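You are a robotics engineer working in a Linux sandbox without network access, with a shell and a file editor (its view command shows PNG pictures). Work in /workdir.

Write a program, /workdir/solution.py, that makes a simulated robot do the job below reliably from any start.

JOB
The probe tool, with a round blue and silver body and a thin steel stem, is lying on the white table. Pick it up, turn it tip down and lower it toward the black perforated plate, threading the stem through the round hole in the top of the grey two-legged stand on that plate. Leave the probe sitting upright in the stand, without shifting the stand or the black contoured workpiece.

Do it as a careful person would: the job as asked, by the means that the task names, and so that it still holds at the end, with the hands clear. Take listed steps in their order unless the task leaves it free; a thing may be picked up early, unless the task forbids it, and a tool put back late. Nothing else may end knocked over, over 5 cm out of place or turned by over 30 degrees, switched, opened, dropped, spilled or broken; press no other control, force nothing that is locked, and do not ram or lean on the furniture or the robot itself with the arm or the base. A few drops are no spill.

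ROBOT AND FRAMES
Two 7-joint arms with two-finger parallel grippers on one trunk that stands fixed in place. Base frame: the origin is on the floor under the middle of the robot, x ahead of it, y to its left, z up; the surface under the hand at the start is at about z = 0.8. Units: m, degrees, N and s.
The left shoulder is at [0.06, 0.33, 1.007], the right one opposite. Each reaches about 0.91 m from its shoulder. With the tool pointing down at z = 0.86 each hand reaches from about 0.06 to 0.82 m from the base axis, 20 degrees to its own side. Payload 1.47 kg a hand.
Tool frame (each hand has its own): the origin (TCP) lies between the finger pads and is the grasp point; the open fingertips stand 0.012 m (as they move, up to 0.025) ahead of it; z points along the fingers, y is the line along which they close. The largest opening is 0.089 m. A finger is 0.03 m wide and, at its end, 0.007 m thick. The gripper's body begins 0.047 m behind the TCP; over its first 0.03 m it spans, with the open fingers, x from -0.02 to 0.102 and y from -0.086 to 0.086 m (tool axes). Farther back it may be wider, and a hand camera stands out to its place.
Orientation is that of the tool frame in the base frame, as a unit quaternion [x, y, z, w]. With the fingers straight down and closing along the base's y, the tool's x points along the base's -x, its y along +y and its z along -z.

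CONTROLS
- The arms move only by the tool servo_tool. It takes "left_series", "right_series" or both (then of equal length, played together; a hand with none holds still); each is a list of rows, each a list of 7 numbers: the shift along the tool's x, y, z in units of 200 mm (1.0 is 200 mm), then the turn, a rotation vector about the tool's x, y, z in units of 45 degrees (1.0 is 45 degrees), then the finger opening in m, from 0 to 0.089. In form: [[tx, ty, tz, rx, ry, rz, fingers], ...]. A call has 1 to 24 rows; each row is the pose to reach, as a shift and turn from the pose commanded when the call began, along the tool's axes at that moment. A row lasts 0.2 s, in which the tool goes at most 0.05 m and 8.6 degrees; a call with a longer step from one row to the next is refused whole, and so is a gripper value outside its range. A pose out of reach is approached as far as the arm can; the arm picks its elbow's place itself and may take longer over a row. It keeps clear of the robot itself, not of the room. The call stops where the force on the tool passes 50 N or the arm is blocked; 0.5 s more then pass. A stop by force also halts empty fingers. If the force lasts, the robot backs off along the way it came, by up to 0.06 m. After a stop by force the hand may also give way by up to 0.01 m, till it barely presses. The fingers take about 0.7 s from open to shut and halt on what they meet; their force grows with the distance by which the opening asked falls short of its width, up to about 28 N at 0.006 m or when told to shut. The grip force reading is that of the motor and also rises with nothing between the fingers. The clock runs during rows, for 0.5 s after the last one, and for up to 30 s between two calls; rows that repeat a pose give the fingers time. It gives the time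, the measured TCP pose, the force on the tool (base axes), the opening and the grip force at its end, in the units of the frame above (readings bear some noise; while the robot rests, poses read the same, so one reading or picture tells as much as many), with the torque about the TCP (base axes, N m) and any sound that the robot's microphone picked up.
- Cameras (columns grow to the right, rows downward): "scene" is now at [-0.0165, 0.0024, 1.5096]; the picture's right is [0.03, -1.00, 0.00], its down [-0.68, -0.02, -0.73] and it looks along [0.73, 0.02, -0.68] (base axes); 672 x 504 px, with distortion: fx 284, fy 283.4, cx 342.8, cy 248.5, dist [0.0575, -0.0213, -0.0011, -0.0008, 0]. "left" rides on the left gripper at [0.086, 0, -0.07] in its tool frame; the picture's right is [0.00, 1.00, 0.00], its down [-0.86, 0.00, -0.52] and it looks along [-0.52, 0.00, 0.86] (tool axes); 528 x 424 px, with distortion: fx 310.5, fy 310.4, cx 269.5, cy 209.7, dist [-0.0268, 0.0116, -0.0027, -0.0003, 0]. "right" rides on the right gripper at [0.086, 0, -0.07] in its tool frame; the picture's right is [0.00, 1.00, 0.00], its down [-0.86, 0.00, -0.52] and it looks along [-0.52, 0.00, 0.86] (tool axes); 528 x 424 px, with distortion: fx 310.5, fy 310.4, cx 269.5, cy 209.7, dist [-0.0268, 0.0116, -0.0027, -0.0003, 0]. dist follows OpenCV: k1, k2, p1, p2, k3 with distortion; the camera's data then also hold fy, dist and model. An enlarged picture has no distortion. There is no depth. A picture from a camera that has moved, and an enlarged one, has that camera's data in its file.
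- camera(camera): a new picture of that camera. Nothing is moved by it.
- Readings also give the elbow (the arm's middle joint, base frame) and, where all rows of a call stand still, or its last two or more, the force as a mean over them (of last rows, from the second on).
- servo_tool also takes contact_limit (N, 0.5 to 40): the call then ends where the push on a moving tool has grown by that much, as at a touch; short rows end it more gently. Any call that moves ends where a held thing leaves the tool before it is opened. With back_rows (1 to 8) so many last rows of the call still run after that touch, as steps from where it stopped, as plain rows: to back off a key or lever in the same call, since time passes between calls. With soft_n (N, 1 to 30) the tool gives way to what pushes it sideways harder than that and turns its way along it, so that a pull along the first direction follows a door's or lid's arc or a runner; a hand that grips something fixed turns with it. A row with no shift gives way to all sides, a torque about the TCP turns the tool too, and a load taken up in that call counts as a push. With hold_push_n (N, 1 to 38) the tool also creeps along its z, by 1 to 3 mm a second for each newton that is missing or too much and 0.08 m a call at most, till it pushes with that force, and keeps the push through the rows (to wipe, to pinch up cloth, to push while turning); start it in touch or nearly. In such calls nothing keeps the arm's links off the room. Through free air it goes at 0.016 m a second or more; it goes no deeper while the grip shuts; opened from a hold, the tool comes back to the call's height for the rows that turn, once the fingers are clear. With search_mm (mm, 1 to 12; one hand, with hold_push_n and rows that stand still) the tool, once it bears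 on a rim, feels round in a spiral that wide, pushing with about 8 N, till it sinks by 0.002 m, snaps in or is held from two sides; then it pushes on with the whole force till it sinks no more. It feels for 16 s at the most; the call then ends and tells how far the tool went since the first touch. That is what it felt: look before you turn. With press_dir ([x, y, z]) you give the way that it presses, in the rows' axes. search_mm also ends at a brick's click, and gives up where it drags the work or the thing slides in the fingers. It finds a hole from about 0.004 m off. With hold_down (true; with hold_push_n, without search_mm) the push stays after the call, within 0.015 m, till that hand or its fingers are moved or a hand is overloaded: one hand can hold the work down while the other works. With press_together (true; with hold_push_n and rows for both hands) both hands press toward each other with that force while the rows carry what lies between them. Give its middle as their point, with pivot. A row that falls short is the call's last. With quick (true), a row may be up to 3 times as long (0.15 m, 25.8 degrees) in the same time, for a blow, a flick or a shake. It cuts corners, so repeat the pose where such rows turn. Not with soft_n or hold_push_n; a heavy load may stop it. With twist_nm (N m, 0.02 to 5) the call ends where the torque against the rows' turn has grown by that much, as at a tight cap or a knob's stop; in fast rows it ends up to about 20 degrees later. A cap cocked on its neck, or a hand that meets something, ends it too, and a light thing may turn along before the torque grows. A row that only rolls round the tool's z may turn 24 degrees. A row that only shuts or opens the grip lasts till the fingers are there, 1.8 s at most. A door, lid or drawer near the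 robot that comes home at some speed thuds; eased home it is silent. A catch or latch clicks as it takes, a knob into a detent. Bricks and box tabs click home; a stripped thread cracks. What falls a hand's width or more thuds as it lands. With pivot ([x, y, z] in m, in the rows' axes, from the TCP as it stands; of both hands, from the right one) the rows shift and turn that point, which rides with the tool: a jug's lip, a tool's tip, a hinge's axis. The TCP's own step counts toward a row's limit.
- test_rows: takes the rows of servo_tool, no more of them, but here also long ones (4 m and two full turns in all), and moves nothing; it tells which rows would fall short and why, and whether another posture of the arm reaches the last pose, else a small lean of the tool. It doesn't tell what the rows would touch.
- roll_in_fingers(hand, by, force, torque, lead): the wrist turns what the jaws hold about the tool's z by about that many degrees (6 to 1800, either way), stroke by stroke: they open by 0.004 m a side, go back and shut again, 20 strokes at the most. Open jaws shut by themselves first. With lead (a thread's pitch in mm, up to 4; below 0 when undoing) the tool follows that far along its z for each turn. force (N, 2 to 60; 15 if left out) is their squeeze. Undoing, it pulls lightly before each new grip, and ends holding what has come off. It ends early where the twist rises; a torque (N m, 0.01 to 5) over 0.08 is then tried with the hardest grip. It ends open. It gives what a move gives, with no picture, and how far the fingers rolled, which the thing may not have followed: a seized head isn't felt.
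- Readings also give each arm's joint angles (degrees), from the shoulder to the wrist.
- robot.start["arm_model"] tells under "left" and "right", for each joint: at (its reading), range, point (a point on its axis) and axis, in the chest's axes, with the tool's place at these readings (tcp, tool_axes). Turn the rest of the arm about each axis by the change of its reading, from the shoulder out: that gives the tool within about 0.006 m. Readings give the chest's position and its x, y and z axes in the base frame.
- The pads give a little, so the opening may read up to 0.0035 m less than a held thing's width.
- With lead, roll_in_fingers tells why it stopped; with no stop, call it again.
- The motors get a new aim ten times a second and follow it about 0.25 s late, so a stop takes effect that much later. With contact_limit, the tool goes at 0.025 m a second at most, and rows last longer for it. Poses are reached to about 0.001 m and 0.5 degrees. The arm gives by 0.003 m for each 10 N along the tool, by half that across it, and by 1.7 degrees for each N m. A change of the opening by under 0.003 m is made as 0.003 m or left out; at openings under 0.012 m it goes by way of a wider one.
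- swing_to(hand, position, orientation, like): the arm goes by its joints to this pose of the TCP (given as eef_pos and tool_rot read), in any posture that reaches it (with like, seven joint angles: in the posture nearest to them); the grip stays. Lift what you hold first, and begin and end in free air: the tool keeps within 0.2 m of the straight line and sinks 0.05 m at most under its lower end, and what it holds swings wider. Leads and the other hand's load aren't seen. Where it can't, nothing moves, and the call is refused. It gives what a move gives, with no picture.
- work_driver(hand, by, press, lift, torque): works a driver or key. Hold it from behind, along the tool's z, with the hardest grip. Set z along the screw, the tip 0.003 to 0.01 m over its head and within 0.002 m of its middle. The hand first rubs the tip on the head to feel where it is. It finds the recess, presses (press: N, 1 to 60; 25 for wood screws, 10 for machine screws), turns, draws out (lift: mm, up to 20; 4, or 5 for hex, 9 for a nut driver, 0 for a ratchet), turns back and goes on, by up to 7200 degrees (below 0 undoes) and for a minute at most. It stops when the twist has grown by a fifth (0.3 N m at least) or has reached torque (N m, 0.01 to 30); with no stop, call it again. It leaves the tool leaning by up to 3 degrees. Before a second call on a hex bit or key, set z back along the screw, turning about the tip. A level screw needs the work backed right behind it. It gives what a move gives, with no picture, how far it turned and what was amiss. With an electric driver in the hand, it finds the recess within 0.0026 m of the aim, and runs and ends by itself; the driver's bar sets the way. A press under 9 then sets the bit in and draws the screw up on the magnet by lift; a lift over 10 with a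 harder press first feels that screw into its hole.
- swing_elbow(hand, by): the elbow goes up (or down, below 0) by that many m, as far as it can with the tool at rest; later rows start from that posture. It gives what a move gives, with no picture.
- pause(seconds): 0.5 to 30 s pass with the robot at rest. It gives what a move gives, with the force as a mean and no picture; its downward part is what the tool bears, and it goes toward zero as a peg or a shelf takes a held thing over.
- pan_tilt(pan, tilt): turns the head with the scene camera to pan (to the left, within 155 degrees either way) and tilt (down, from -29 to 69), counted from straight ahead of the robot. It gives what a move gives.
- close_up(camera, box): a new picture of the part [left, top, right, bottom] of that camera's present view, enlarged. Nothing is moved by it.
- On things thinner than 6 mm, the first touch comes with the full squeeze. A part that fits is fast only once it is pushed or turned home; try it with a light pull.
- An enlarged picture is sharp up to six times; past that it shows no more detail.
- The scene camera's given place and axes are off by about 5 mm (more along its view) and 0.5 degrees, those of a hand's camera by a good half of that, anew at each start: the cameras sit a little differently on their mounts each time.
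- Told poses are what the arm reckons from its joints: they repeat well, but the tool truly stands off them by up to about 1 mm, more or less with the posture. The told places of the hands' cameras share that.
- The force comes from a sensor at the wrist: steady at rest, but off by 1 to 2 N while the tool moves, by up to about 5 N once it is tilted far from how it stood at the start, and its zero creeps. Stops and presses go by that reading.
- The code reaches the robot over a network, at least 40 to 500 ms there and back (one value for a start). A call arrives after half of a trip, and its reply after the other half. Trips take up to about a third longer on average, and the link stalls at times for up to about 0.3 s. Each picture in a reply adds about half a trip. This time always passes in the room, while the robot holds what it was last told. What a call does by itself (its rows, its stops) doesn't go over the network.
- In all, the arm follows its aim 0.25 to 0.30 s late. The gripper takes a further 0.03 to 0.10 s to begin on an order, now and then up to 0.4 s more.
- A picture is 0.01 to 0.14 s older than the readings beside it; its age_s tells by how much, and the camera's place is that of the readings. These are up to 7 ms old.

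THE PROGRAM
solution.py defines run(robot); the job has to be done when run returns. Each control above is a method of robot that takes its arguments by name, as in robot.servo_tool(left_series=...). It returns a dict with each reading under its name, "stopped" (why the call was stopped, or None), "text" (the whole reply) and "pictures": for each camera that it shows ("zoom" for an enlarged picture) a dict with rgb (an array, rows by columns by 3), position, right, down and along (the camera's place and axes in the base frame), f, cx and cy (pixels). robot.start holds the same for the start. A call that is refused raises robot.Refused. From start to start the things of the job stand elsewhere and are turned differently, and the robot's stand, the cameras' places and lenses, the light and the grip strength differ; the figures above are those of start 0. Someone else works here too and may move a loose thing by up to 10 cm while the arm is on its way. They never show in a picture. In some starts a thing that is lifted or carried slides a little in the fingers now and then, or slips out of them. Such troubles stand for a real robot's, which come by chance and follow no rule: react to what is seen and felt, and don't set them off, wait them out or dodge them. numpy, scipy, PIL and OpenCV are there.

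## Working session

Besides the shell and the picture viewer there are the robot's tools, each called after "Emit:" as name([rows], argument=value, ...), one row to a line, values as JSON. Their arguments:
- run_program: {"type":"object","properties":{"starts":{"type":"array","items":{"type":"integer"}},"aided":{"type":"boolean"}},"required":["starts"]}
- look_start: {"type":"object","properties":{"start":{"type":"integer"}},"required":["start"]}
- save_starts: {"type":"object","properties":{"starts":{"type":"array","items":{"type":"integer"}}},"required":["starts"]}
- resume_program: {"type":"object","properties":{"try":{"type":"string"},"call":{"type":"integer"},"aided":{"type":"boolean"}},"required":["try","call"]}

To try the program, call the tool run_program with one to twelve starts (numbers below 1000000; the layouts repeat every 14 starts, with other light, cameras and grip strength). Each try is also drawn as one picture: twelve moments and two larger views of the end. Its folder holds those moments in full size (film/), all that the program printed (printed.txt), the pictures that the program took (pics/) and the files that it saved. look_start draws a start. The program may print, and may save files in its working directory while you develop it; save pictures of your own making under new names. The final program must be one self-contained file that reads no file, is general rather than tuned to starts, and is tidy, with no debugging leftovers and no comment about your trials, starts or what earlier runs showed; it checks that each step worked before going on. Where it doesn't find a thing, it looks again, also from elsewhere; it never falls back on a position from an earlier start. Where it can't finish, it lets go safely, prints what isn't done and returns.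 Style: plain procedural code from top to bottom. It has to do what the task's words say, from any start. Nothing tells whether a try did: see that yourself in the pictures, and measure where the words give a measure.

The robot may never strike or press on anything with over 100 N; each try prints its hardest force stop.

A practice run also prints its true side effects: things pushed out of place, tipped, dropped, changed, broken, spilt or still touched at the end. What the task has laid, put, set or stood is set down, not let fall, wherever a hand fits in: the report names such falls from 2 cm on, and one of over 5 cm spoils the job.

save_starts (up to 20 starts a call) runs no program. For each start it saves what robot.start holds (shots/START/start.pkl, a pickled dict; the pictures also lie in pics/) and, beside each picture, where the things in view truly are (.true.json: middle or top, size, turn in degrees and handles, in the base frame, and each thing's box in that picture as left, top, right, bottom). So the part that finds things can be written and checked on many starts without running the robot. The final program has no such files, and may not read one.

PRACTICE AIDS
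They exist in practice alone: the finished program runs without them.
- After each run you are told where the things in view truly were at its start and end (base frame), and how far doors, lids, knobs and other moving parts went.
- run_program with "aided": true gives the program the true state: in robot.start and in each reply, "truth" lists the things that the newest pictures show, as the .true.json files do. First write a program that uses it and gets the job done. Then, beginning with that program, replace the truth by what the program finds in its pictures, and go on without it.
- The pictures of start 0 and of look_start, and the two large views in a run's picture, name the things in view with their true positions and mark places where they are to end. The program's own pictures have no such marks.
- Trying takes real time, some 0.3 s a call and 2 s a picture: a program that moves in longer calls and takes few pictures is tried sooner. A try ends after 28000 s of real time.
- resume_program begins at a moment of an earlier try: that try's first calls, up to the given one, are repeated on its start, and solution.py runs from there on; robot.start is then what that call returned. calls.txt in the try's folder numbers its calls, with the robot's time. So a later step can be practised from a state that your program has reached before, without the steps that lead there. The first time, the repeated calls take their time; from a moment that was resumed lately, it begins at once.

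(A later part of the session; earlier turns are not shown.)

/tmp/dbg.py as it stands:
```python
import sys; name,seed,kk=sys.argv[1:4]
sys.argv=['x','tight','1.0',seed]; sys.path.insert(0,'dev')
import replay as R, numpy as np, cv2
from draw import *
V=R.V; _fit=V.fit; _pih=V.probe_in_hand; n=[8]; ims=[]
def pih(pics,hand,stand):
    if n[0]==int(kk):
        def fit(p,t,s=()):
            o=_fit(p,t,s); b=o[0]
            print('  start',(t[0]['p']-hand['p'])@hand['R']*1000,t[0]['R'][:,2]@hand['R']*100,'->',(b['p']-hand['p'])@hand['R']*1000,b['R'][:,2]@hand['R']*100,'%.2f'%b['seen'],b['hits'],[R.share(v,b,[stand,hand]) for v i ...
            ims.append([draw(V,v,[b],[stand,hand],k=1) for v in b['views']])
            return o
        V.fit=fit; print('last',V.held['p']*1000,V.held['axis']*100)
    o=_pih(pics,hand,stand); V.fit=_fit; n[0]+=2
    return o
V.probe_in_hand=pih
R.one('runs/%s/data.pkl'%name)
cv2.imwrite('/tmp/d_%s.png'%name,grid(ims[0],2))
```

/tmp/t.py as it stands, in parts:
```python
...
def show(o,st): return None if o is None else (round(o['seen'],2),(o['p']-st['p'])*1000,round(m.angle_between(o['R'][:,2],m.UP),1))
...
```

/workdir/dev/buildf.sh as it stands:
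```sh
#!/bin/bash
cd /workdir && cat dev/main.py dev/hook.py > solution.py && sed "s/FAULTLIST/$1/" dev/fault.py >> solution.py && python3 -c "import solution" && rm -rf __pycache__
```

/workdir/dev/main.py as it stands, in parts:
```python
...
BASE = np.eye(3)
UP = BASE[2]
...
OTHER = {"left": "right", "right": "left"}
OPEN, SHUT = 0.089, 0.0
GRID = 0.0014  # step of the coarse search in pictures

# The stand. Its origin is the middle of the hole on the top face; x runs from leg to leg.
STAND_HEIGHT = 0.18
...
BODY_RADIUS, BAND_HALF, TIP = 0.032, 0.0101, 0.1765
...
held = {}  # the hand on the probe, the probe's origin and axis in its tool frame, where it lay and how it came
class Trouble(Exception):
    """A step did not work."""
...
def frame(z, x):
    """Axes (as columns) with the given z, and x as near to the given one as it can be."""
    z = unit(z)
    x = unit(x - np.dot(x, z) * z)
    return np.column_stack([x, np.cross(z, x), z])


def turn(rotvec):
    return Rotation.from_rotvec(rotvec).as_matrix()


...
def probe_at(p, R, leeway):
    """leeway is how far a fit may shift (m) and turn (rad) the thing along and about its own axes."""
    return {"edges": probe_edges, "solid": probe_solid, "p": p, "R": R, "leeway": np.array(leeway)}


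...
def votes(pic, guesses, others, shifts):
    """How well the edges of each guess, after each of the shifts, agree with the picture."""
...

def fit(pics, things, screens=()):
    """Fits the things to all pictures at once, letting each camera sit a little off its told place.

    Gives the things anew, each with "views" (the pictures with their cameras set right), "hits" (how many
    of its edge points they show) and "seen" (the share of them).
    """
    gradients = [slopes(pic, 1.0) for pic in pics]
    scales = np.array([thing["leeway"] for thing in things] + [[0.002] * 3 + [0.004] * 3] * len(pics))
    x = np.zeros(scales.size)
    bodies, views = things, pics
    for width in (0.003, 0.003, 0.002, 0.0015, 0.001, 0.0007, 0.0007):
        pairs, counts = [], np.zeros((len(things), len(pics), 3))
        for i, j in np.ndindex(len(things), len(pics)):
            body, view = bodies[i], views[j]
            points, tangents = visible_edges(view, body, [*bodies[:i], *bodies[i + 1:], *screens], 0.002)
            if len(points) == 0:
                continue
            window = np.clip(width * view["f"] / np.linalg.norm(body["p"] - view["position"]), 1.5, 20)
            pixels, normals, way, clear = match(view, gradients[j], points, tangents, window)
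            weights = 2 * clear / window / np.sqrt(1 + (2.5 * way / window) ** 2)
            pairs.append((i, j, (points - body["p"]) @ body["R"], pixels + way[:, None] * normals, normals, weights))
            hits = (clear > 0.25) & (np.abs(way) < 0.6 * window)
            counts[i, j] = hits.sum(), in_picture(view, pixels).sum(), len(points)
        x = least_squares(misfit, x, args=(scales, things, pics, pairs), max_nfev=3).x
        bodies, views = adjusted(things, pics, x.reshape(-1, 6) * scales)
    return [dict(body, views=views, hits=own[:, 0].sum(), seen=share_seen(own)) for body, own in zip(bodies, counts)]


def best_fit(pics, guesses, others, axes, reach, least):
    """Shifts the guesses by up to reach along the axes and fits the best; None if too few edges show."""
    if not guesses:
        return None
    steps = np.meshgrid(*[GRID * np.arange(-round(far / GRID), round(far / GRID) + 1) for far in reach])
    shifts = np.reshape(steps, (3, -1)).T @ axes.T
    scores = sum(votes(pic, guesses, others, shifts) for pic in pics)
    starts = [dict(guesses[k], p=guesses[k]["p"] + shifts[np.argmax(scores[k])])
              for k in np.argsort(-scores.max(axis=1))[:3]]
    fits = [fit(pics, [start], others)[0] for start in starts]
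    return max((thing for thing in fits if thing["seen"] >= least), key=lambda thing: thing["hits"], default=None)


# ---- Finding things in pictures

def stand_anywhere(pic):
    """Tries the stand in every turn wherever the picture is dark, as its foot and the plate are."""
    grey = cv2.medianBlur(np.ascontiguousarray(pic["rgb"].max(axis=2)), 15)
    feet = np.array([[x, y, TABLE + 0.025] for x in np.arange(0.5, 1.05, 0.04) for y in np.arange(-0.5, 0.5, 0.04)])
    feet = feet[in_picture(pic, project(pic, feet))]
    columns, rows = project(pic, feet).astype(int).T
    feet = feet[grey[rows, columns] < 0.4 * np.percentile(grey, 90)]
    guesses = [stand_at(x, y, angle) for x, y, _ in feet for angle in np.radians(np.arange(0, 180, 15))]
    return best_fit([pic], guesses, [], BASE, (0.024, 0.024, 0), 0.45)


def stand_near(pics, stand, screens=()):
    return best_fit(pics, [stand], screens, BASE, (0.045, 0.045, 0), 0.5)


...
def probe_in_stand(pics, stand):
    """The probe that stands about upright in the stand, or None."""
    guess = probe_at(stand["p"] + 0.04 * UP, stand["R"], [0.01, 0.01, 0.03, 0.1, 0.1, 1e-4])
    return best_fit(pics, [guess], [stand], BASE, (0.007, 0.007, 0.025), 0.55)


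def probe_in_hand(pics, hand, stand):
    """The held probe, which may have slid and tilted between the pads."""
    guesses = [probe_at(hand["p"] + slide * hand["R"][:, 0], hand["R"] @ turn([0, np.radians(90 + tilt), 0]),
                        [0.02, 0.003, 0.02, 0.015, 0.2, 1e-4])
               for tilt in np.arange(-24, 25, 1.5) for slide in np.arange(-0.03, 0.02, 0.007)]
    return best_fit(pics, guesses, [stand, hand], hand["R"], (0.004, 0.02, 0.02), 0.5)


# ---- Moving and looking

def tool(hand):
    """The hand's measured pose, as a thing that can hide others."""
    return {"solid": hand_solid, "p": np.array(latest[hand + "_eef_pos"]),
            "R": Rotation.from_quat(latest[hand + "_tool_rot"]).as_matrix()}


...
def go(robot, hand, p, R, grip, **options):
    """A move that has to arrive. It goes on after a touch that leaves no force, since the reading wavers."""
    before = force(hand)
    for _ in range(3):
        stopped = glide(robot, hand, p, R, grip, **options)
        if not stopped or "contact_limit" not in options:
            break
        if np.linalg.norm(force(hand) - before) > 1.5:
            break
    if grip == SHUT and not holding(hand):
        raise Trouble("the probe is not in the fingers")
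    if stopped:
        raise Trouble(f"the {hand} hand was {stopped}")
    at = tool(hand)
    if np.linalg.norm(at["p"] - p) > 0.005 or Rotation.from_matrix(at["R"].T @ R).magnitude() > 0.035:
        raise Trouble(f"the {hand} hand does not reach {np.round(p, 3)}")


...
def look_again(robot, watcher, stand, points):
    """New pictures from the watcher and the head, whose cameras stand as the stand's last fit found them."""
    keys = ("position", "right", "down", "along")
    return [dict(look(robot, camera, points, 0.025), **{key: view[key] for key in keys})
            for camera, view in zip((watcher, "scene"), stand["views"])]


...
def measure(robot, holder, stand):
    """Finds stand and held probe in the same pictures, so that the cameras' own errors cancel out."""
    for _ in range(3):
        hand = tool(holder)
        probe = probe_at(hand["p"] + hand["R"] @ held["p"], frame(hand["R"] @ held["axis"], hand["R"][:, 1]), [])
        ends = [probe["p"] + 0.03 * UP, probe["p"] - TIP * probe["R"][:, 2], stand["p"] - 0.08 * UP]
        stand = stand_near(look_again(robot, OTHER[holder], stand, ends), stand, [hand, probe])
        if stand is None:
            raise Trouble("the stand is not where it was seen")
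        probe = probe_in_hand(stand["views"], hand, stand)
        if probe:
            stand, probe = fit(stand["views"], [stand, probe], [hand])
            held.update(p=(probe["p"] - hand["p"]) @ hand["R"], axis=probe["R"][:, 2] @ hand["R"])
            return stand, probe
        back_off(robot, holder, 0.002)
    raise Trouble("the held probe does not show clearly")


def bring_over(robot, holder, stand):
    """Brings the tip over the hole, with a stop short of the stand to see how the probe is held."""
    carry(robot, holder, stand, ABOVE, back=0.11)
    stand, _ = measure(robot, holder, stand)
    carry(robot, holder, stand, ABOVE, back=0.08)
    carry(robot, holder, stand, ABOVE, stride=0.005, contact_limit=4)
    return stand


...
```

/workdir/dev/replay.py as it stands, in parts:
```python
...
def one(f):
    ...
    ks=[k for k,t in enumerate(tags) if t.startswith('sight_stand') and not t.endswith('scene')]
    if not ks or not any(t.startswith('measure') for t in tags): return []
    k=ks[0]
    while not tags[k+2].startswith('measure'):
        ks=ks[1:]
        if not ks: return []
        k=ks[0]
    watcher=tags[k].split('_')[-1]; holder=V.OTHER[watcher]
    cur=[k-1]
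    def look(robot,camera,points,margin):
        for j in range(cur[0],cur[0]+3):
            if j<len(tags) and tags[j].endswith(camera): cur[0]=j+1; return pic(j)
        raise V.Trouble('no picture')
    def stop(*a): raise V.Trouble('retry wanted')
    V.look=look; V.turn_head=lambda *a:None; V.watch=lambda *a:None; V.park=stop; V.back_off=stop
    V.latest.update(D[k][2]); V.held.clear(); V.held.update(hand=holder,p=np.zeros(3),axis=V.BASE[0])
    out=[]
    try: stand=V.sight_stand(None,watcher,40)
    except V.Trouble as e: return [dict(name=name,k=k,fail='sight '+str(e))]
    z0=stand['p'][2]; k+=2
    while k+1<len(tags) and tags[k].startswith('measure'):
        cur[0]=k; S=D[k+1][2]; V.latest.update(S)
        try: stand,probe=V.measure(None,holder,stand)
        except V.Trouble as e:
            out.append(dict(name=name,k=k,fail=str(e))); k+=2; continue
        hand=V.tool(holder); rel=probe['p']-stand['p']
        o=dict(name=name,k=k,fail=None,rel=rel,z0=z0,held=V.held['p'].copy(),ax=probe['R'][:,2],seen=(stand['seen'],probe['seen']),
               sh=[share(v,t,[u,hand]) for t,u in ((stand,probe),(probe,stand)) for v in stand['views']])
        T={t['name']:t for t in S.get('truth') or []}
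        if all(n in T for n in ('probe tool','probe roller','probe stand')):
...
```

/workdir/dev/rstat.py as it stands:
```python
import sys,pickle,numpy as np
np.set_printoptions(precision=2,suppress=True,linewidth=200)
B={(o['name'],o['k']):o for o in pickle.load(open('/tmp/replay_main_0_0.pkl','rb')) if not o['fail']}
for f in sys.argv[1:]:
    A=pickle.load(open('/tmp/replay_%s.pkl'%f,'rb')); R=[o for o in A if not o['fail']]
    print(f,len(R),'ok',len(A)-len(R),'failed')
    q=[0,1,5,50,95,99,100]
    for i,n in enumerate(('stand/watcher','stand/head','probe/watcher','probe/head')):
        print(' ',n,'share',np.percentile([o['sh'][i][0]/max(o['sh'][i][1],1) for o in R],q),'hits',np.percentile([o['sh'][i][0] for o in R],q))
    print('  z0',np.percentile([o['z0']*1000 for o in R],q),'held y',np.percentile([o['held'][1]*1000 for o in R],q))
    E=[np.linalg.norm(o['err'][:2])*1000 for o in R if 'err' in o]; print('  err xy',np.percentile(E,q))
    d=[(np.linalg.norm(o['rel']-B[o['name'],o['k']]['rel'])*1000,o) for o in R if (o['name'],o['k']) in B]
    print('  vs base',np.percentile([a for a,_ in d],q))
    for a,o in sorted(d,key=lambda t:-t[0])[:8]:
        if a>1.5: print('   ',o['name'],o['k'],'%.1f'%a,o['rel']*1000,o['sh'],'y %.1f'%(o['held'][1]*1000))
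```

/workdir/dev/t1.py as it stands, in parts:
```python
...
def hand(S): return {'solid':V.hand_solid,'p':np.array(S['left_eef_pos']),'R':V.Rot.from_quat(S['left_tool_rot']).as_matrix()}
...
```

View /tmp/m.png

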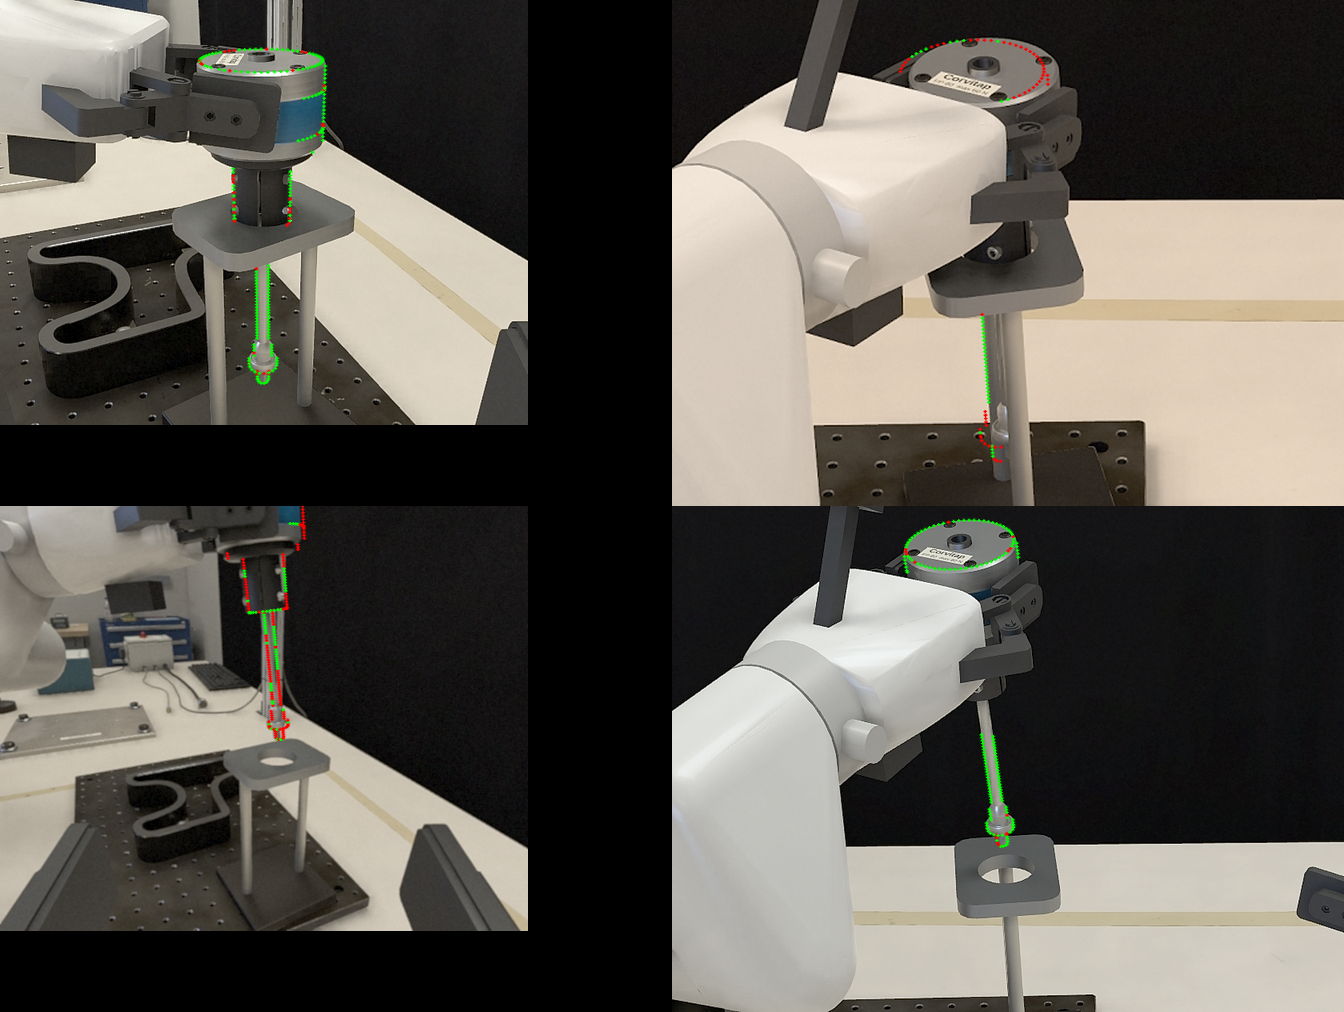

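```bash
cd /workdir; export OMP_NUM_THREADS=1 OPENBLAS_NUM_THREADS=1; python3 - <<'E'
s=open('dev/main.py').read()
def rep(old,new):
    global s
    assert s.count(old)==1,old
    s=s.replace(old,new)
rep('''def best_fit(pics, guesses, others, axes, reach, least):
    """Shifts the guesses by up to reach along the axes and fits the best; None if too few edges show."""''',
'''def best_fit(pics, guesses, others, axes, reach, least, expected=()):
    """Fits the expected things, and the best guesses after shifts of up to reach; None if too few edges show."""''')
rep('''for start in starts]
    return max(''','''for start in [*expected, *starts]]
    return max(''')
a=s.index('def probe_in_hand('); b=s.index('# ---- Moving and looking')
s=s[:a]+'''def probe_in_hand(pics, hand, stand, expected):
    """The held probe, which may have slid and tilted between the pads since it was seen last."""
    guesses = [dict(expected, p=hand["p"] + slide * hand["R"][:, 0], R=hand["R"] @ turn([0, np.radians(90 + tilt), 0]))
               for tilt in np.arange(-24, 25, 1.5) for slide in np.arange(-0.03, 0.02, 0.007)]
    return best_fit(pics, guesses, [stand, hand], hand["R"], (0.004, 0.02, 0.02), 0.5, [expected])


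'''+s[b:]
a=s.index('    for _ in range(3):\n        hand = tool(holder)'); b=s.index('def bring_over')
s=s[:a]+'''    hand = tool(holder)
    expected = probe_at(hand["p"] + hand["R"] @ held["p"], hand["R"] @ frame(held["axis"], -BASE[2]),
                        [0.02, 0.003, 0.02, 0.002, 0.2, 1e-4])
    ends = [expected["p"] + 0.03 * UP, expected["p"] - TIP * expected["R"][:, 2], stand["p"] - 0.08 * UP]
    for _ in range(3):
        found = stand_near(look_again(robot, OTHER[holder], stand, ends), stand, [hand, expected])
        probe = found and probe_in_hand(found["views"], hand, found, expected)
        if probe:
            stand, probe = fit(found["views"], [found, probe], [hand])
            held.update(p=(probe["p"] - hand["p"]) @ hand["R"], axis=probe["R"][:, 2] @ hand["R"])
            return stand, probe
    raise Trouble("the stand and the held probe do not both show clearly")


'''+s[b:]
open('dev/main.py','w').write(s)
s=open('dev/replay.py').read()
s=s.replace("        for j in range(cur[0],cur[0]+3):\n","        for j in range(cur[0],min(cur[0]+3,cur[1])):\n").replace("cur=[k-1]","cur=[k-1,k+2]").replace("cur[0]=k; S=","cur[:]=k,k+2; S=")
open('dev/replay.py','w').write(s)
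s=open('/tmp/dbg.py').read().replace("'tight'","'main'").replace("pics,hand,stand)","pics,hand,stand,e)")
open('/tmp/dbg.py','w').write(s)
E
python3 /tmp/dbg.py 038_start13 3 16; python3 /tmp/dbg.py 038_start26 4 10; python3 /tmp/dbg.py 037_start5 4 16; cp /tmp/d_037_start5.png /tmp/m.png
```

```text
last [-4.3 -0.8  8. ] [ 99.3   0.1 -12.1]
  start [-4.3 -0.8  8. ] [ 99.3   0.1 -12.1] -> [-4.1 -1.1  8.6] [ 99.3   0.1 -11.8] 0.80 270.0 [(197, 237), (72, 92)]
  start [-4.8 -4.2  8.4] [ 99.5  -0.  -10.5] -> [-4.3 -2.1  7.5] [ 99.3   0.1 -11.8] 0.46 228.0 [(192, 235), (40, 93)]
  start [-4.8 -5.6  8.4] [ 99.5  -0.  -10.5] -> [-4.4 -2.6  7.6] [ 99.3   0.1 -11.8] 0.45 227.0 [(192, 236), (39, 94)]
  start [-4.8 -4.2  9.8] [99.7 -0.  -7.8] -> [-4.3 -2.1  7.6] [ 99.3   0.1 -11.8] 0.47 231.0 [(192, 236), (37, 92)]
last [4.1 5.  4.5] [100.    0.2  -2.7]
  start [4.1 5.  4.5] [100.    0.2  -2.7] -> [3.9 4.5 4. ] [100.    0.2  -2.5] 0.67 279.0 [(134, 206), (145, 163)]
  start [3.6 1.4 7. ] [100.   -0.   -2.6] -> [4.1 3.  5.5] [100.    0.   -2.6] 0.34 210.0 [(62, 206), (146, 164)]
  start [3.6 1.4 4.2] [99.9 -0.  -5.2] -> [5.9 2.1 4.8] [99.9 -0.  -3.3] 0.41 231.0 [(81, 205), (152, 169)]
  start [2.2 1.4 7. ] [100.   -0.   -2.6] -> [4.1 3.  5.5] [100.    0.   -2.6] 0.35 211.0 [(63, 206), (146, 164)]
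last [ 4.4 -1.9  5. ] [100.    0.2  -0.9]
  start [ 4.4 -1.9  5. ] [100.    0.2  -0.9] -> [ 2.3 -2.1  4.5] [100.    0.4  -1.3] 0.50 220.0 [(165, 233), (58, 123)]
  start [ 6.4 -1.4  5.6] [100.  -0.   0.] -> [ 5.2 -1.8  5.2] [100.    0.1  -1.3] 0.79 293.0 [(191, 239), (102, 131)]
  start [ 6.4 -0.   4.2] [100.   -0.   -2.6] -> [ 5.  -1.5  5.3] [100.    0.1  -1.3] 0.79 294.0 [(192, 239), (101, 131)]
  start [ 7.8 -1.4  5.6] [100.  -0.   0.] -> [ 5.2 -1.7  5.1] [100.    0.1  -1.3] 0.77 290.0 [(193, 239), (99, 131)]
```

View /tmp/m.png

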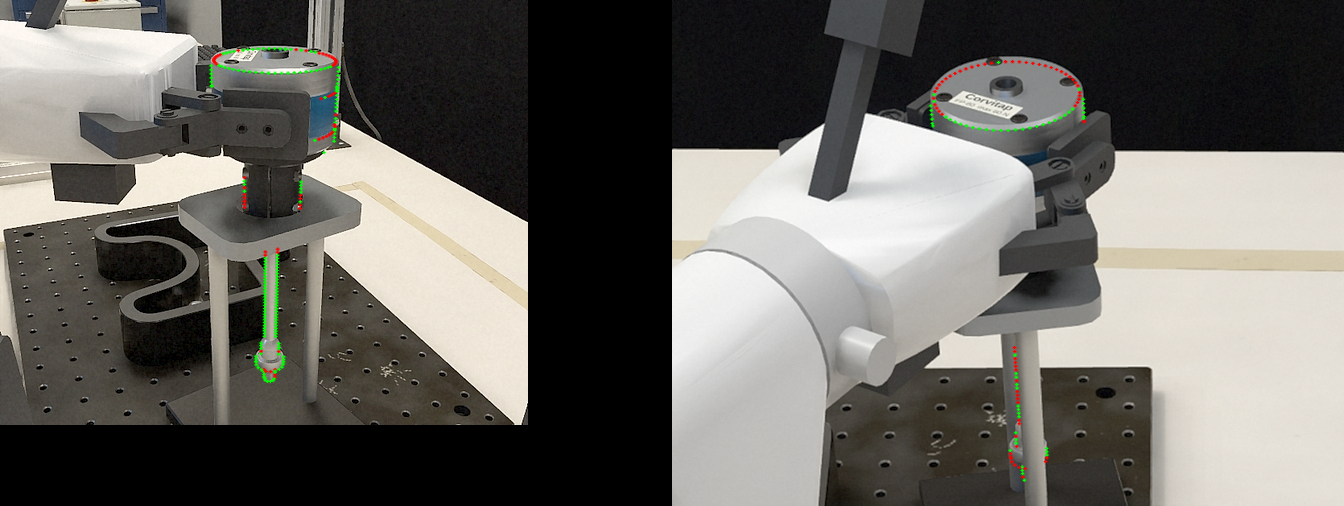

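```bash
cd /workdir; export OMP_NUM_THREADS=1 OPENBLAS_NUM_THREADS=1; python3 - <<'E'
s=open('dev/main.py').read()
def rep(old,new):
    global s
    assert s.count(old)==1,old
    s=s.replace(old,new)
rep('''GRID = 0.0014  # step of the coarse search in pictures
''','''GRID = 0.0014  # step of the coarse search in pictures
ROUGH, FINE = (0.003, 0.003, 0.002, 0.0015), (0.001, 0.0007, 0.0007)  # how far off a fit seeks edges, round by round
''')
rep('''def fit(pics, things, screens=()):''','''def fit(pics, things, screens=(), widths=ROUGH + FINE):''')
rep('''    for width in (0.003, 0.003, 0.002, 0.0015, 0.001, 0.0007, 0.0007):''','''    for width in widths:''')
rep('''[found, probe], [hand])''','''[found, probe], [hand], FINE)''')
open('dev/main.py','w').write(s)
E
cp /tmp/replay_main_0_0.pkl /tmp/replay_old_0_0.pkl
(python3 dev/replay.py main 0 0 012 013 017 018 019 021 023 025 027 029 036 037 038; python3 dev/replay.py main 1.5 5 012 013 017 018 019 021 023 025 027 029 036 037 038; python3 dev/rstat.py old_0_0 main_0_0 main_1.5_5) > /tmp/stress.txt 2>&1; cat /tmp/stress.txt
```

```text
Still running in the background as job /tmp/bash_jobs.1000/99527feb6434 (pid 7913).
```

```bash
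cd /workdir; cat /tmp/stress.txt | cut -c1-170; awk 'length>120{print FILENAME": "FNR}' dev/main.py
```

```text
110 runs 524 measures
110 runs 524 measures
old_0_0 342 ok 0 failed
  stand/watcher share [0.69 0.74 0.77 0.85 0.94 0.95 0.96] hits [147.   169.05 192.05 360.5  417.85 430.59 443.  ]
  stand/head share [0.75 0.81 0.84 0.92 0.98 1.   1.  ] hits [ 49.    53.41  62.05 330.5  409.   417.59 422.  ]
  probe/watcher share [0.64 0.67 0.71 0.8  0.85 0.87 0.88] hits [130.   138.41 149.05 182.   212.95 231.   236.  ]
  probe/head share [0.59 0.69 0.77 0.87 0.91 0.93 0.97] hits [ 53.    69.82  84.   129.   145.   155.18 158.  ]
  z0 [976.78 976.78 978.47 980.53 982.41 983.13 983.15] held y [-7.98 -7.55 -5.55 -0.17  6.71 10.67 11.42]
  err xy [0.06 0.11 0.29 1.17 2.09 2.28 2.74]
  vs base [0.   0.01 0.02 0.09 1.3  2.12 3.4 ]
    025_start28 10 3.4 [-15.91  12.37 194.87] [(369, 450), (365, 412), (214, 268), (121, 135)] y -0.2
    018_start2718 10 3.0 [-16.79  10.43 188.37] [(383, 468), (389, 434), (182, 241), (127, 151)] y -0.8
    013_start43 16 2.5 [-3.39  0.6  43.01] [(294, 341), (71, 78), (191, 228), (118, 137)] y -6.2
    013_start44 12 2.1 [-0.1   0.08 80.17] [(342, 417), (189, 199), (189, 245), (119, 140)] y 5.3
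    013_start44 8 2.1 [-112.49   60.75  194.35] [(405, 471), (399, 446), (170, 223), (135, 157)] y 5.5
    013_start44 14 2.0 [ 0.49  0.41 26.35] [(203, 236), (68, 70), (198, 251), (129, 148)] y 4.4
    019_start35 8 2.0 [-112.13   60.42  197.43] [(388, 475), (409, 437), (181, 221), (139, 160)] y -0.2
    021_start35 8 1.9 [-112.46   61.19  197.96] [(376, 475), (409, 437), (175, 220), (138, 160)] y -0.2
main_0_0 524 ok 0 failed
  stand/watcher share [0.69 0.74 0.77 0.85 0.93 0.95 0.96] hits [143.   172.   192.   345.5  415.   428.77 444.  ]
  stand/head share [0.71 0.77 0.82 0.92 0.98 1.   1.  ] hits [ 36.    49.    57.15 192.5  407.   417.77 422.  ]
  probe/watcher share [0.16 0.36 0.66 0.79 0.86 0.87 0.88] hits [ 36.    79.22 140.   179.   209.   222.77 236.  ]
  probe/head share [0.16 0.25 0.36 0.86 0.91 0.92 0.97] hits [ 28.    34.46  56.   122.   145.   152.   158.  ]
  z0 [976.78 977.1  978.52 980.55 982.29 983.09 983.15] held y [-8.28 -7.15 -5.09  1.23  9.11 10.79 12.02]
  err xy [0.03 0.14 0.29 1.22 2.31 2.79 3.9 ]
  vs base [0. 0. 0. 0. 0. 0. 0.]
main_1.5_5 524 ok 0 failed
  stand/watcher share [0.69 0.74 0.77 0.85 0.93 0.95 0.96] hits [150.   166.   188.15 346.   416.7  429.77 444.  ]
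  stand/head share [0.69 0.79 0.83 0.92 0.98 1.   1.  ] hits [ 34.    47.46  58.   189.5  407.   416.77 422.  ]
  probe/watcher share [0.14 0.23 0.63 0.79 0.86 0.87 0.89] hits [ 35.    56.37 130.   178.   211.   223.54 237.  ]
  probe/head share [0.14 0.25 0.37 0.86 0.91 0.93 0.97] hits [ 22.    31.69  54.   123.   145.   152.77 158.  ]
  z0 [975.82 976.2  977.03 980.72 983.75 984.32 985.52] held y [-13.44 -12.28  -9.16   0.16  10.29  13.37  14.33]
  err xy [0.08 0.17 0.29 1.23 2.41 2.98 4.25]
  vs base [0.   0.01 0.01 0.08 1.26 1.72 2.97]
    037_start11 14 3.0 [-1.03  0.09 55.06] [(258, 326), (76, 80), (35, 245), (55, 173)] y -3.5
    021_start35 8 2.1 [-112.33   62.04  197.85] [(375, 475), (410, 437), (173, 221), (138, 175)] y -5.8
    012_start35 8 1.9 [-111.78   56.46  195.21] [(382, 475), (412, 436), (82, 221), (140, 156)] y -0.3
    037_start11 20 1.8 [ 2.04  1.4  56.85] [(257, 325), (79, 83), (101, 245), (82, 177)] y -5.0
    037_start11 18 1.8 [ 1.47  1.58 54.98] [(267, 324), (76, 81), (94, 242), (70, 174)] y -4.4
    037_start11 22 1.7 [ 1.21  2.17 25.17] [(172, 200), (58, 59), (191, 263), (53, 173)] y -5.9
    013_start43 16 1.7 [-4.21  1.68 41.92] [(285, 332), (68, 70), (40, 210), (34, 134)] y -10.8
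    017_start53 8 1.7 [-125.3    61.35  185.85] [(402, 467), (392, 428), (179, 227), (79, 134)] y 2.8
```

```bash
cd /workdir; export OMP_NUM_THREADS=1 OPENBLAS_NUM_THREADS=1; python3 - <<'E'
s=open('dev/main.py').read()
def rep(old,new):
    global s
    assert s.count(old)==1,old
    s=s.replace(old,new)
rep('''ROUGH, FINE = (0.003, 0.003, 0.002, 0.0015), (0.001, 0.0007, 0.0007)  # how far off a fit seeks edges, round by round
''','')
rep('''def fit(pics, things, screens=(), widths=ROUGH + FINE):''','''def fit(pics, things, screens=()):''')
rep('''    for width in widths:''','''    for width in (0.003, 0.003, 0.002, 0.0015, 0.001, 0.0007, 0.0007):''')
a=s.index('def best_fit('); b=s.index('# ---- Finding things in pictures')
s=s[:a]+'''def likeliest(pics, guesses, others, axes, reach):
    """The three guesses that agree best with the pictures, each shifted by up to reach along the axes."""
    if not guesses:
        return []
    steps = np.meshgrid(*[GRID * np.arange(-round(far / GRID), round(far / GRID) + 1) for far in reach])
    shifts = np.reshape(steps, (3, -1)).T @ axes.T
    scores = sum(votes(pic, guesses, others, shifts) for pic in pics)
    return [dict(guesses[k], p=guesses[k]["p"] + shifts[np.argmax(scores[k])])
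            for k in np.argsort(-scores.max(axis=1))[:3]]


def best_fit(pics, guesses, others, reach, least):
    """The best fit from the likeliest guesses, or None if a share of less than least is seen of each."""
    fits = [fit(pics, [start], others)[0] for start in likeliest(pics, guesses, others, BASE, reach)]
    return max((thing for thing in fits if thing["seen"] >= least), key=lambda thing: thing["hits"], default=None)


'''+s[b:]
s=s.replace("[], BASE, (0.02","[], (0.02").replace("screens, BASE, (0.045","screens, (0.045").replace("[stand], BASE, (0.007","[stand], (0.007")
a=s.index('def probe_in_hand('); b=s.index('# ---- Moving and looking')
s=s[:a]+'''def stand_and_probe(stand, hand, expected):
    """The two fitted together, or None; the probe may have slid and tilted between the pads since it was seen."""
    guesses = [dict(expected, p=hand["p"] + slide * hand["R"][:, 0], R=hand["R"] @ turn([0, np.radians(90 + tilt), 0]))
               for tilt in np.arange(-24, 25, 1.5) for slide in np.arange(-0.03, 0.02, 0.007)]
    starts = [expected, *likeliest(stand["views"], guesses, [stand, hand], hand["R"], (0.004, 0.02, 0.02))]
    pairs = [fit(stand["views"], [stand, start], [hand]) for start in starts]
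    return max((pair for pair in pairs if all(thing["seen"] >= 0.5 for thing in pair)),
               key=lambda pair: sum(thing["hits"] for thing in pair), default=None)


'''+s[b:]
rep('''        probe = found and probe_in_hand(found["views"], hand, found, expected)
        if probe:
            stand, probe = fit(found["views"], [found, probe], [hand], FINE)
''','''        pair = found and stand_and_probe(found, hand, expected)
        if pair:
            stand, probe = pair
''')
open('dev/main.py','w').write(s)
E
grep -n "best_fit" dev/main.py; awk 'length>120{print FILENAME": "FNR}' dev/main.py
(python3 dev/replay.py main 0 0 012 013 017 018 019 021 023 025 027 029 036 037 038; python3 dev/replay.py main 1.5 5 012 013 017 018 019 021 023 025 027 029 036 037 038; python3 dev/rstat.py old_0_0 main_0_0 main_1.5_5) > /tmp/stress.txt 2>&1
```

```text
305:def best_fit(pics, guesses, others, reach, least):
321:    return best_fit([pic], guesses, [], (0.024, 0.024, 0), 0.45)
325:    return best_fit(pics, [stand], screens, (0.045, 0.045, 0), 0.5)
357:    return best_fit([pic], guesses, [], (0.025, 0.025, 0), 0.45)
363:    return best_fit(pics, [guess], [stand], (0.007, 0.007, 0.025), 0.55)
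Still running in the background as job /tmp/bash_jobs.1000/0366bd38c9c9 (pid 8342).
```

```bash
cd /workdir; cat /tmp/stress.txt | cut -c1-170 | sed -n '1,2p;10,$p'
```

```text
110 runs 524 measures
110 runs 524 measures
  vs base [0.   0.   0.01 0.08 0.35 0.64 0.94]
main_0_0 524 ok 0 failed
  stand/watcher share [0.69 0.74 0.77 0.85 0.93 0.95 0.96] hits [148.   172.46 193.   345.5  415.   429.77 444.  ]
  stand/head share [0.71 0.78 0.82 0.92 0.98 1.   1.  ] hits [ 36.    49.    57.15 193.   407.   416.77 422.  ]
  probe/watcher share [0.64 0.67 0.71 0.8  0.86 0.87 0.88] hits [124.   135.23 149.15 181.   211.   228.31 234.  ]
  probe/head share [0.63 0.71 0.76 0.87 0.91 0.93 0.97] hits [ 52.    66.23  80.   128.   147.   157.77 161.  ]
  z0 [976.78 977.1  978.52 980.55 982.29 983.09 983.15] held y [-7.67 -6.6  -4.75  1.2   8.7  10.68 12.5 ]
  err xy [0.03 0.19 0.29 1.19 2.17 2.63 2.97]
  vs base [0. 0. 0. 0. 0. 0. 0.]
main_1.5_5 524 ok 0 failed
  stand/watcher share [0.69 0.74 0.78 0.85 0.93 0.95 0.97] hits [150.   166.23 189.15 346.   416.7  429.77 446.  ]
  stand/head share [0.69 0.78 0.82 0.92 0.98 1.   1.  ] hits [ 34.    48.    58.   189.5  407.   416.77 422.  ]
  probe/watcher share [0.62 0.66 0.71 0.8  0.86 0.87 0.9 ] hits [115.   136.   147.15 180.   211.85 227.54 235.  ]
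  probe/head share [0.52 0.7  0.75 0.87 0.91 0.93 0.97] hits [ 45.    69.    79.15 127.   147.   154.   156.  ]
  z0 [975.82 976.2  977.03 980.72 983.75 984.32 985.52] held y [-13.08 -11.69  -8.48   0.44  10.76  13.21  14.95]
  err xy [0.03 0.21 0.35 1.21 2.26 2.97 3.81]
  vs base [0.   0.01 0.01 0.06 1.07 1.51 1.89]
    036_start5 8 1.9 [-109.03   62.93  197.8 ] [(425, 475), (353, 408), (182, 222), (141, 172)] y -8.6
    023_start68 14 1.7 [-0.84 -1.64 27.1 ] [(231, 239), (58, 71), (209, 244), (73, 109)] y 11.0
    012_start35 8 1.7 [-110.23   56.77  194.96] [(383, 475), (411, 436), (173, 221), (138, 156)] y -0.9
    021_start34 8 1.6 [-114.47   65.33  195.61] [(384, 471), (388, 418), (184, 221), (142, 166)] y -8.8
    037_start40 8 1.5 [-121.58   52.79  195.16] [(365, 473), (383, 425), (172, 220), (147, 164)] y 13.2
    023_start73 8 1.5 [-116.41   61.64  197.71] [(346, 470), (398, 431), (148, 222), (133, 153)] y 0.8
    012_start37 8 1.5 [-106.46   68.38  194.83] [(377, 453), (402, 435), (175, 226), (155, 175)] y -6.5
```

```bash
cd /workdir; bash dev/buildf.sh '[("slide","entered",[0,0,0.017]),("stop",3),("bias",None,[0,0.007]),("stop","touch"),("stop",5),("blind",None),("bias",None,[-0.0015,0.0007])]'
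```

```text
(no output)
```

Emit:
run_program(starts=[288,13,26,40,1,2,4,9], aided=true)

```text
start 288: the program ran to its end; ended at 88 s after 44 calls; force stops 0; side effects: none; picture: runs/039_start288/film.png
truly, at the start (base frame, m): probe tool middle [0.392, 0.0, 0.832], turned -90.0 degrees; probe stand middle [0.883, 0.134, 0.898], turned 28.0 degrees; black contour workpiece middle [0.87, 0.32, 0.836], turned -89.0 degrees; probe power button middle [0.466, 0.0, 0.865], slid to -0.0 (shut 0.0, open 0.002); probe roller middle [0.305, 0.0, 0.832], turned to -0.0 degrees (shut 0.0, open 360.0)
truly, at the end (base frame, m): probe tool middle [0.883, 0.134, 0.931], turned -116.0 degrees; probe stand middle [0.883, 0.134, 0.898], turned 28.0 degrees; black contour workpiece middle [0.87, 0.32, 0.836], turned -89.0 degrees
truly, parts that move: probe power button slides from 0 (shut) to 2 (open) mm: -0 at the start, -0 to -0 on the way, -0 at the end; probe roller turns from 0 (shut) to 360 (open) degrees: -0 at the start, -0.3 to -0 on the way, -0.1 at the end

start 13: the program ran to its end; ended at 80 s after 44 calls; force stops 0; side effects: none; picture: runs/039_start13/film.png
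truly, at the start (base frame, m): probe tool middle [0.391, -0.05, 0.832], turned -90.0 degrees; probe stand middle [0.904, 0.091, 0.898], turned -167.0 degrees; black contour workpiece middle [0.87, 0.27, 0.836], turned -89.0 degrees; probe power button middle [0.466, -0.05, 0.865], slid to -0.0 (shut 0.0, open 0.002); probe roller middle [0.305, -0.05, 0.832], turned to -0.0 degrees (shut 0.0, open 360.0)
truly, at the end (base frame, m): probe tool middle [0.903, 0.092, 0.931], turned -117.0 degrees; probe stand middle [0.904, 0.091, 0.898], turned -167.0 degrees; black contour workpiece middle [0.87, 0.27, 0.836], turned -89.0 degrees
truly, parts that move: probe power button slides from 0 (shut) to 2 (open) mm: -0 at the start, -0 to -0 on the way, -0 at the end; probe roller turns from 0 (shut) to 360 (open) degrees: -0 at the start, -0.2 to -0 on the way, -0.2 at the end

start 26: the program ran to its end; ended at 93 s after 59 calls; force stops 0; side effects: none; picture: runs/039_start26/film.png
truly, at the start (base frame, m): probe tool middle [0.391, -0.05, 0.832], turned -90.0 degrees; probe stand middle [0.912, 0.083, 0.898], turned -174.0 degrees; black contour workpiece middle [0.87, 0.27, 0.836], turned -89.0 degrees; probe power button middle [0.466, -0.05, 0.865], slid to -0.0 (shut 0.0, open 0.002)
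truly, at the end (base frame, m): probe tool middle [0.912, 0.083, 0.931], turned -119.0 degrees; probe stand middle [0.912, 0.083, 0.898], turned -174.0 degrees; black contour workpiece middle [0.87, 0.27, 0.836], turned -89.0 degrees
truly, parts that move: probe power button slides from 0 (shut) to 2 (open) mm: -0 at the start, -0 to -0 on the way, -0 at the end; probe roller turns from 0 (shut) to 360 (open) degrees: -0 at the start, -0 to 0.1 on the way, -0 at the end

start 40: the program ran to its end; ended at 202 s after 108 calls; force stops 0; side effects: none; picture: runs/039_start40/film.png
truly, at the start (base frame, m): probe tool middle [0.391, -0.05, 0.832], turned -90.0 degrees; probe stand middle [0.912, 0.083, 0.898], turned -174.0 degrees; black contour workpiece middle [0.87, 0.27, 0.836], turned -89.0 degrees
truly, at the end (base frame, m): probe tool middle [0.912, 0.083, 0.931], turned -118.0 degrees; probe stand middle [0.912, 0.083, 0.898], turned -174.0 degrees; black contour workpiece middle [0.87, 0.27, 0.836], turned -89.0 degrees
truly, parts that move: probe power button slides from 0 (shut) to 2 (open) mm: -0 at the start, -0 to -0 on the way, -0 at the end; probe roller turns from 0 (shut) to 360 (open) degrees: -0 at the start, -0.6 to -0 on the way, -0.3 at the end

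start 1: the program ran to its end; ended at 270 s after 164 calls; force stops 0; side effects: none; picture: runs/039_start1/film.png
truly, at the start (base frame, m): probe tool middle [0.392, 0.0, 0.832], turned -90.0 degrees; probe stand middle [0.878, 0.148, 0.898], turned 24.0 degrees; black contour workpiece middle [0.87, 0.32, 0.836], turned -89.0 degrees; probe power button middle [0.466, 0.0, 0.865], slid to -0.0 (shut 0.0, open 0.002); probe roller middle [0.305, 0.0, 0.832], turned to -0.0 degrees (shut 0.0, open 360.0)
truly, at the end (base frame, m): probe tool middle [0.877, 0.148, 0.931], turned -115.0 degrees; probe stand middle [0.878, 0.148, 0.898], turned 24.0 degrees; black contour workpiece middle [0.87, 0.32, 0.836], turned -89.0 degrees
truly, parts that move: probe power button slides from 0 (shut) to 2 (open) mm: -0 at the start, -0 to -0 on the way, -0 at the end; probe roller turns from 0 (shut) to 360 (open) degrees: -0 at the start, -0.1 to 0.2 on the way, -0.1 at the end

start 2: the program ran to its end; ended at 110 s after 66 calls; force stops 0; side effects: none; picture: runs/039_start2/film.png
truly, at the start (base frame, m): probe tool middle [0.391, -0.05, 0.832], turned -90.0 degrees; probe stand middle [0.804, 0.081, 0.898], turned 36.0 degrees; black contour workpiece middle [0.87, 0.27, 0.836], turned -89.0 degrees; probe power button middle [0.466, -0.05, 0.865], slid to -0.0 (shut 0.0, open 0.002); probe roller middle [0.305, -0.05, 0.832], turned to -0.0 degrees (shut 0.0, open 360.0)
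truly, at the end (base frame, m): probe tool middle [0.803, 0.081, 0.931], turned -121.0 degrees; probe stand middle [0.804, 0.081, 0.898], turned 36.0 degrees; black contour workpiece middle [0.87, 0.27, 0.836], turned -89.0 degrees
truly, parts that move: probe power button slides from 0 (shut) to 2 (open) mm: -0 at the start, -0 to -0 on the way, -0 at the end; probe roller turns from 0 (shut) to 360 (open) degrees: -0 at the start, -0.1 to -0 on the way, -0.1 at the end

start 4: the program ran to its end; ended at 118 s after 57 calls; force stops 0; side effects: none; picture: runs/039_start4/film.png
truly, at the start (base frame, m): probe tool middle [0.391, -0.05, 0.832], turned -90.0 degrees; probe stand middle [0.805, 0.072, 0.898], turned -108.0 degrees; black contour workpiece middle [0.87, 0.27, 0.836], turned -89.0 degrees; probe power button middle [0.466, -0.05, 0.865], slid to -0.0 (shut 0.0, open 0.002); probe roller middle [0.305, -0.05, 0.832], turned to -0.0 degrees (shut 0.0, open 360.0)
truly, at the end (base frame, m): probe tool middle [0.805, 0.072, 0.931], turned -121.0 degrees; probe stand middle [0.805, 0.072, 0.898], turned -108.0 degrees; black contour workpiece middle [0.87, 0.27, 0.836], turned -89.0 degrees
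truly, parts that move: probe power button slides from 0 (shut) to 2 (open) mm: -0 at the start, -0 to -0 on the way, -0 at the end; probe roller turns from 0 (shut) to 360 (open) degrees: -0 at the start, -0.4 to -0 on the way, -0.4 at the end

start 9: the program ran to its end; ended at 110 s after 58 calls; force stops 0; side effects: none; picture: runs/039_start9/film.png
truly, at the start (base frame, m): probe tool middle [0.391, -0.05, 0.832], turned -90.0 degrees; probe stand middle [0.846, 0.074, 0.898], turned 158.0 degrees; black contour workpiece middle [0.87, 0.27, 0.836], turned -89.0 degrees
truly, at the end (base frame, m): probe tool middle [0.844, 0.075, 0.931], turned -120.0 degrees; probe stand middle [0.846, 0.074, 0.898], turned 158.0 degrees; black contour workpiece middle [0.87, 0.27, 0.836], turned -89.0 degrees
truly, parts that move: probe power button slides from 0 (shut) to 2 (open) mm: -0 at the start, -0 to -0 on the way, -0 at the end; probe roller turns from 0 (shut) to 360 (open) degrees: -0 at the start, -0.2 to -0 on the way, -0.2 at the end
```

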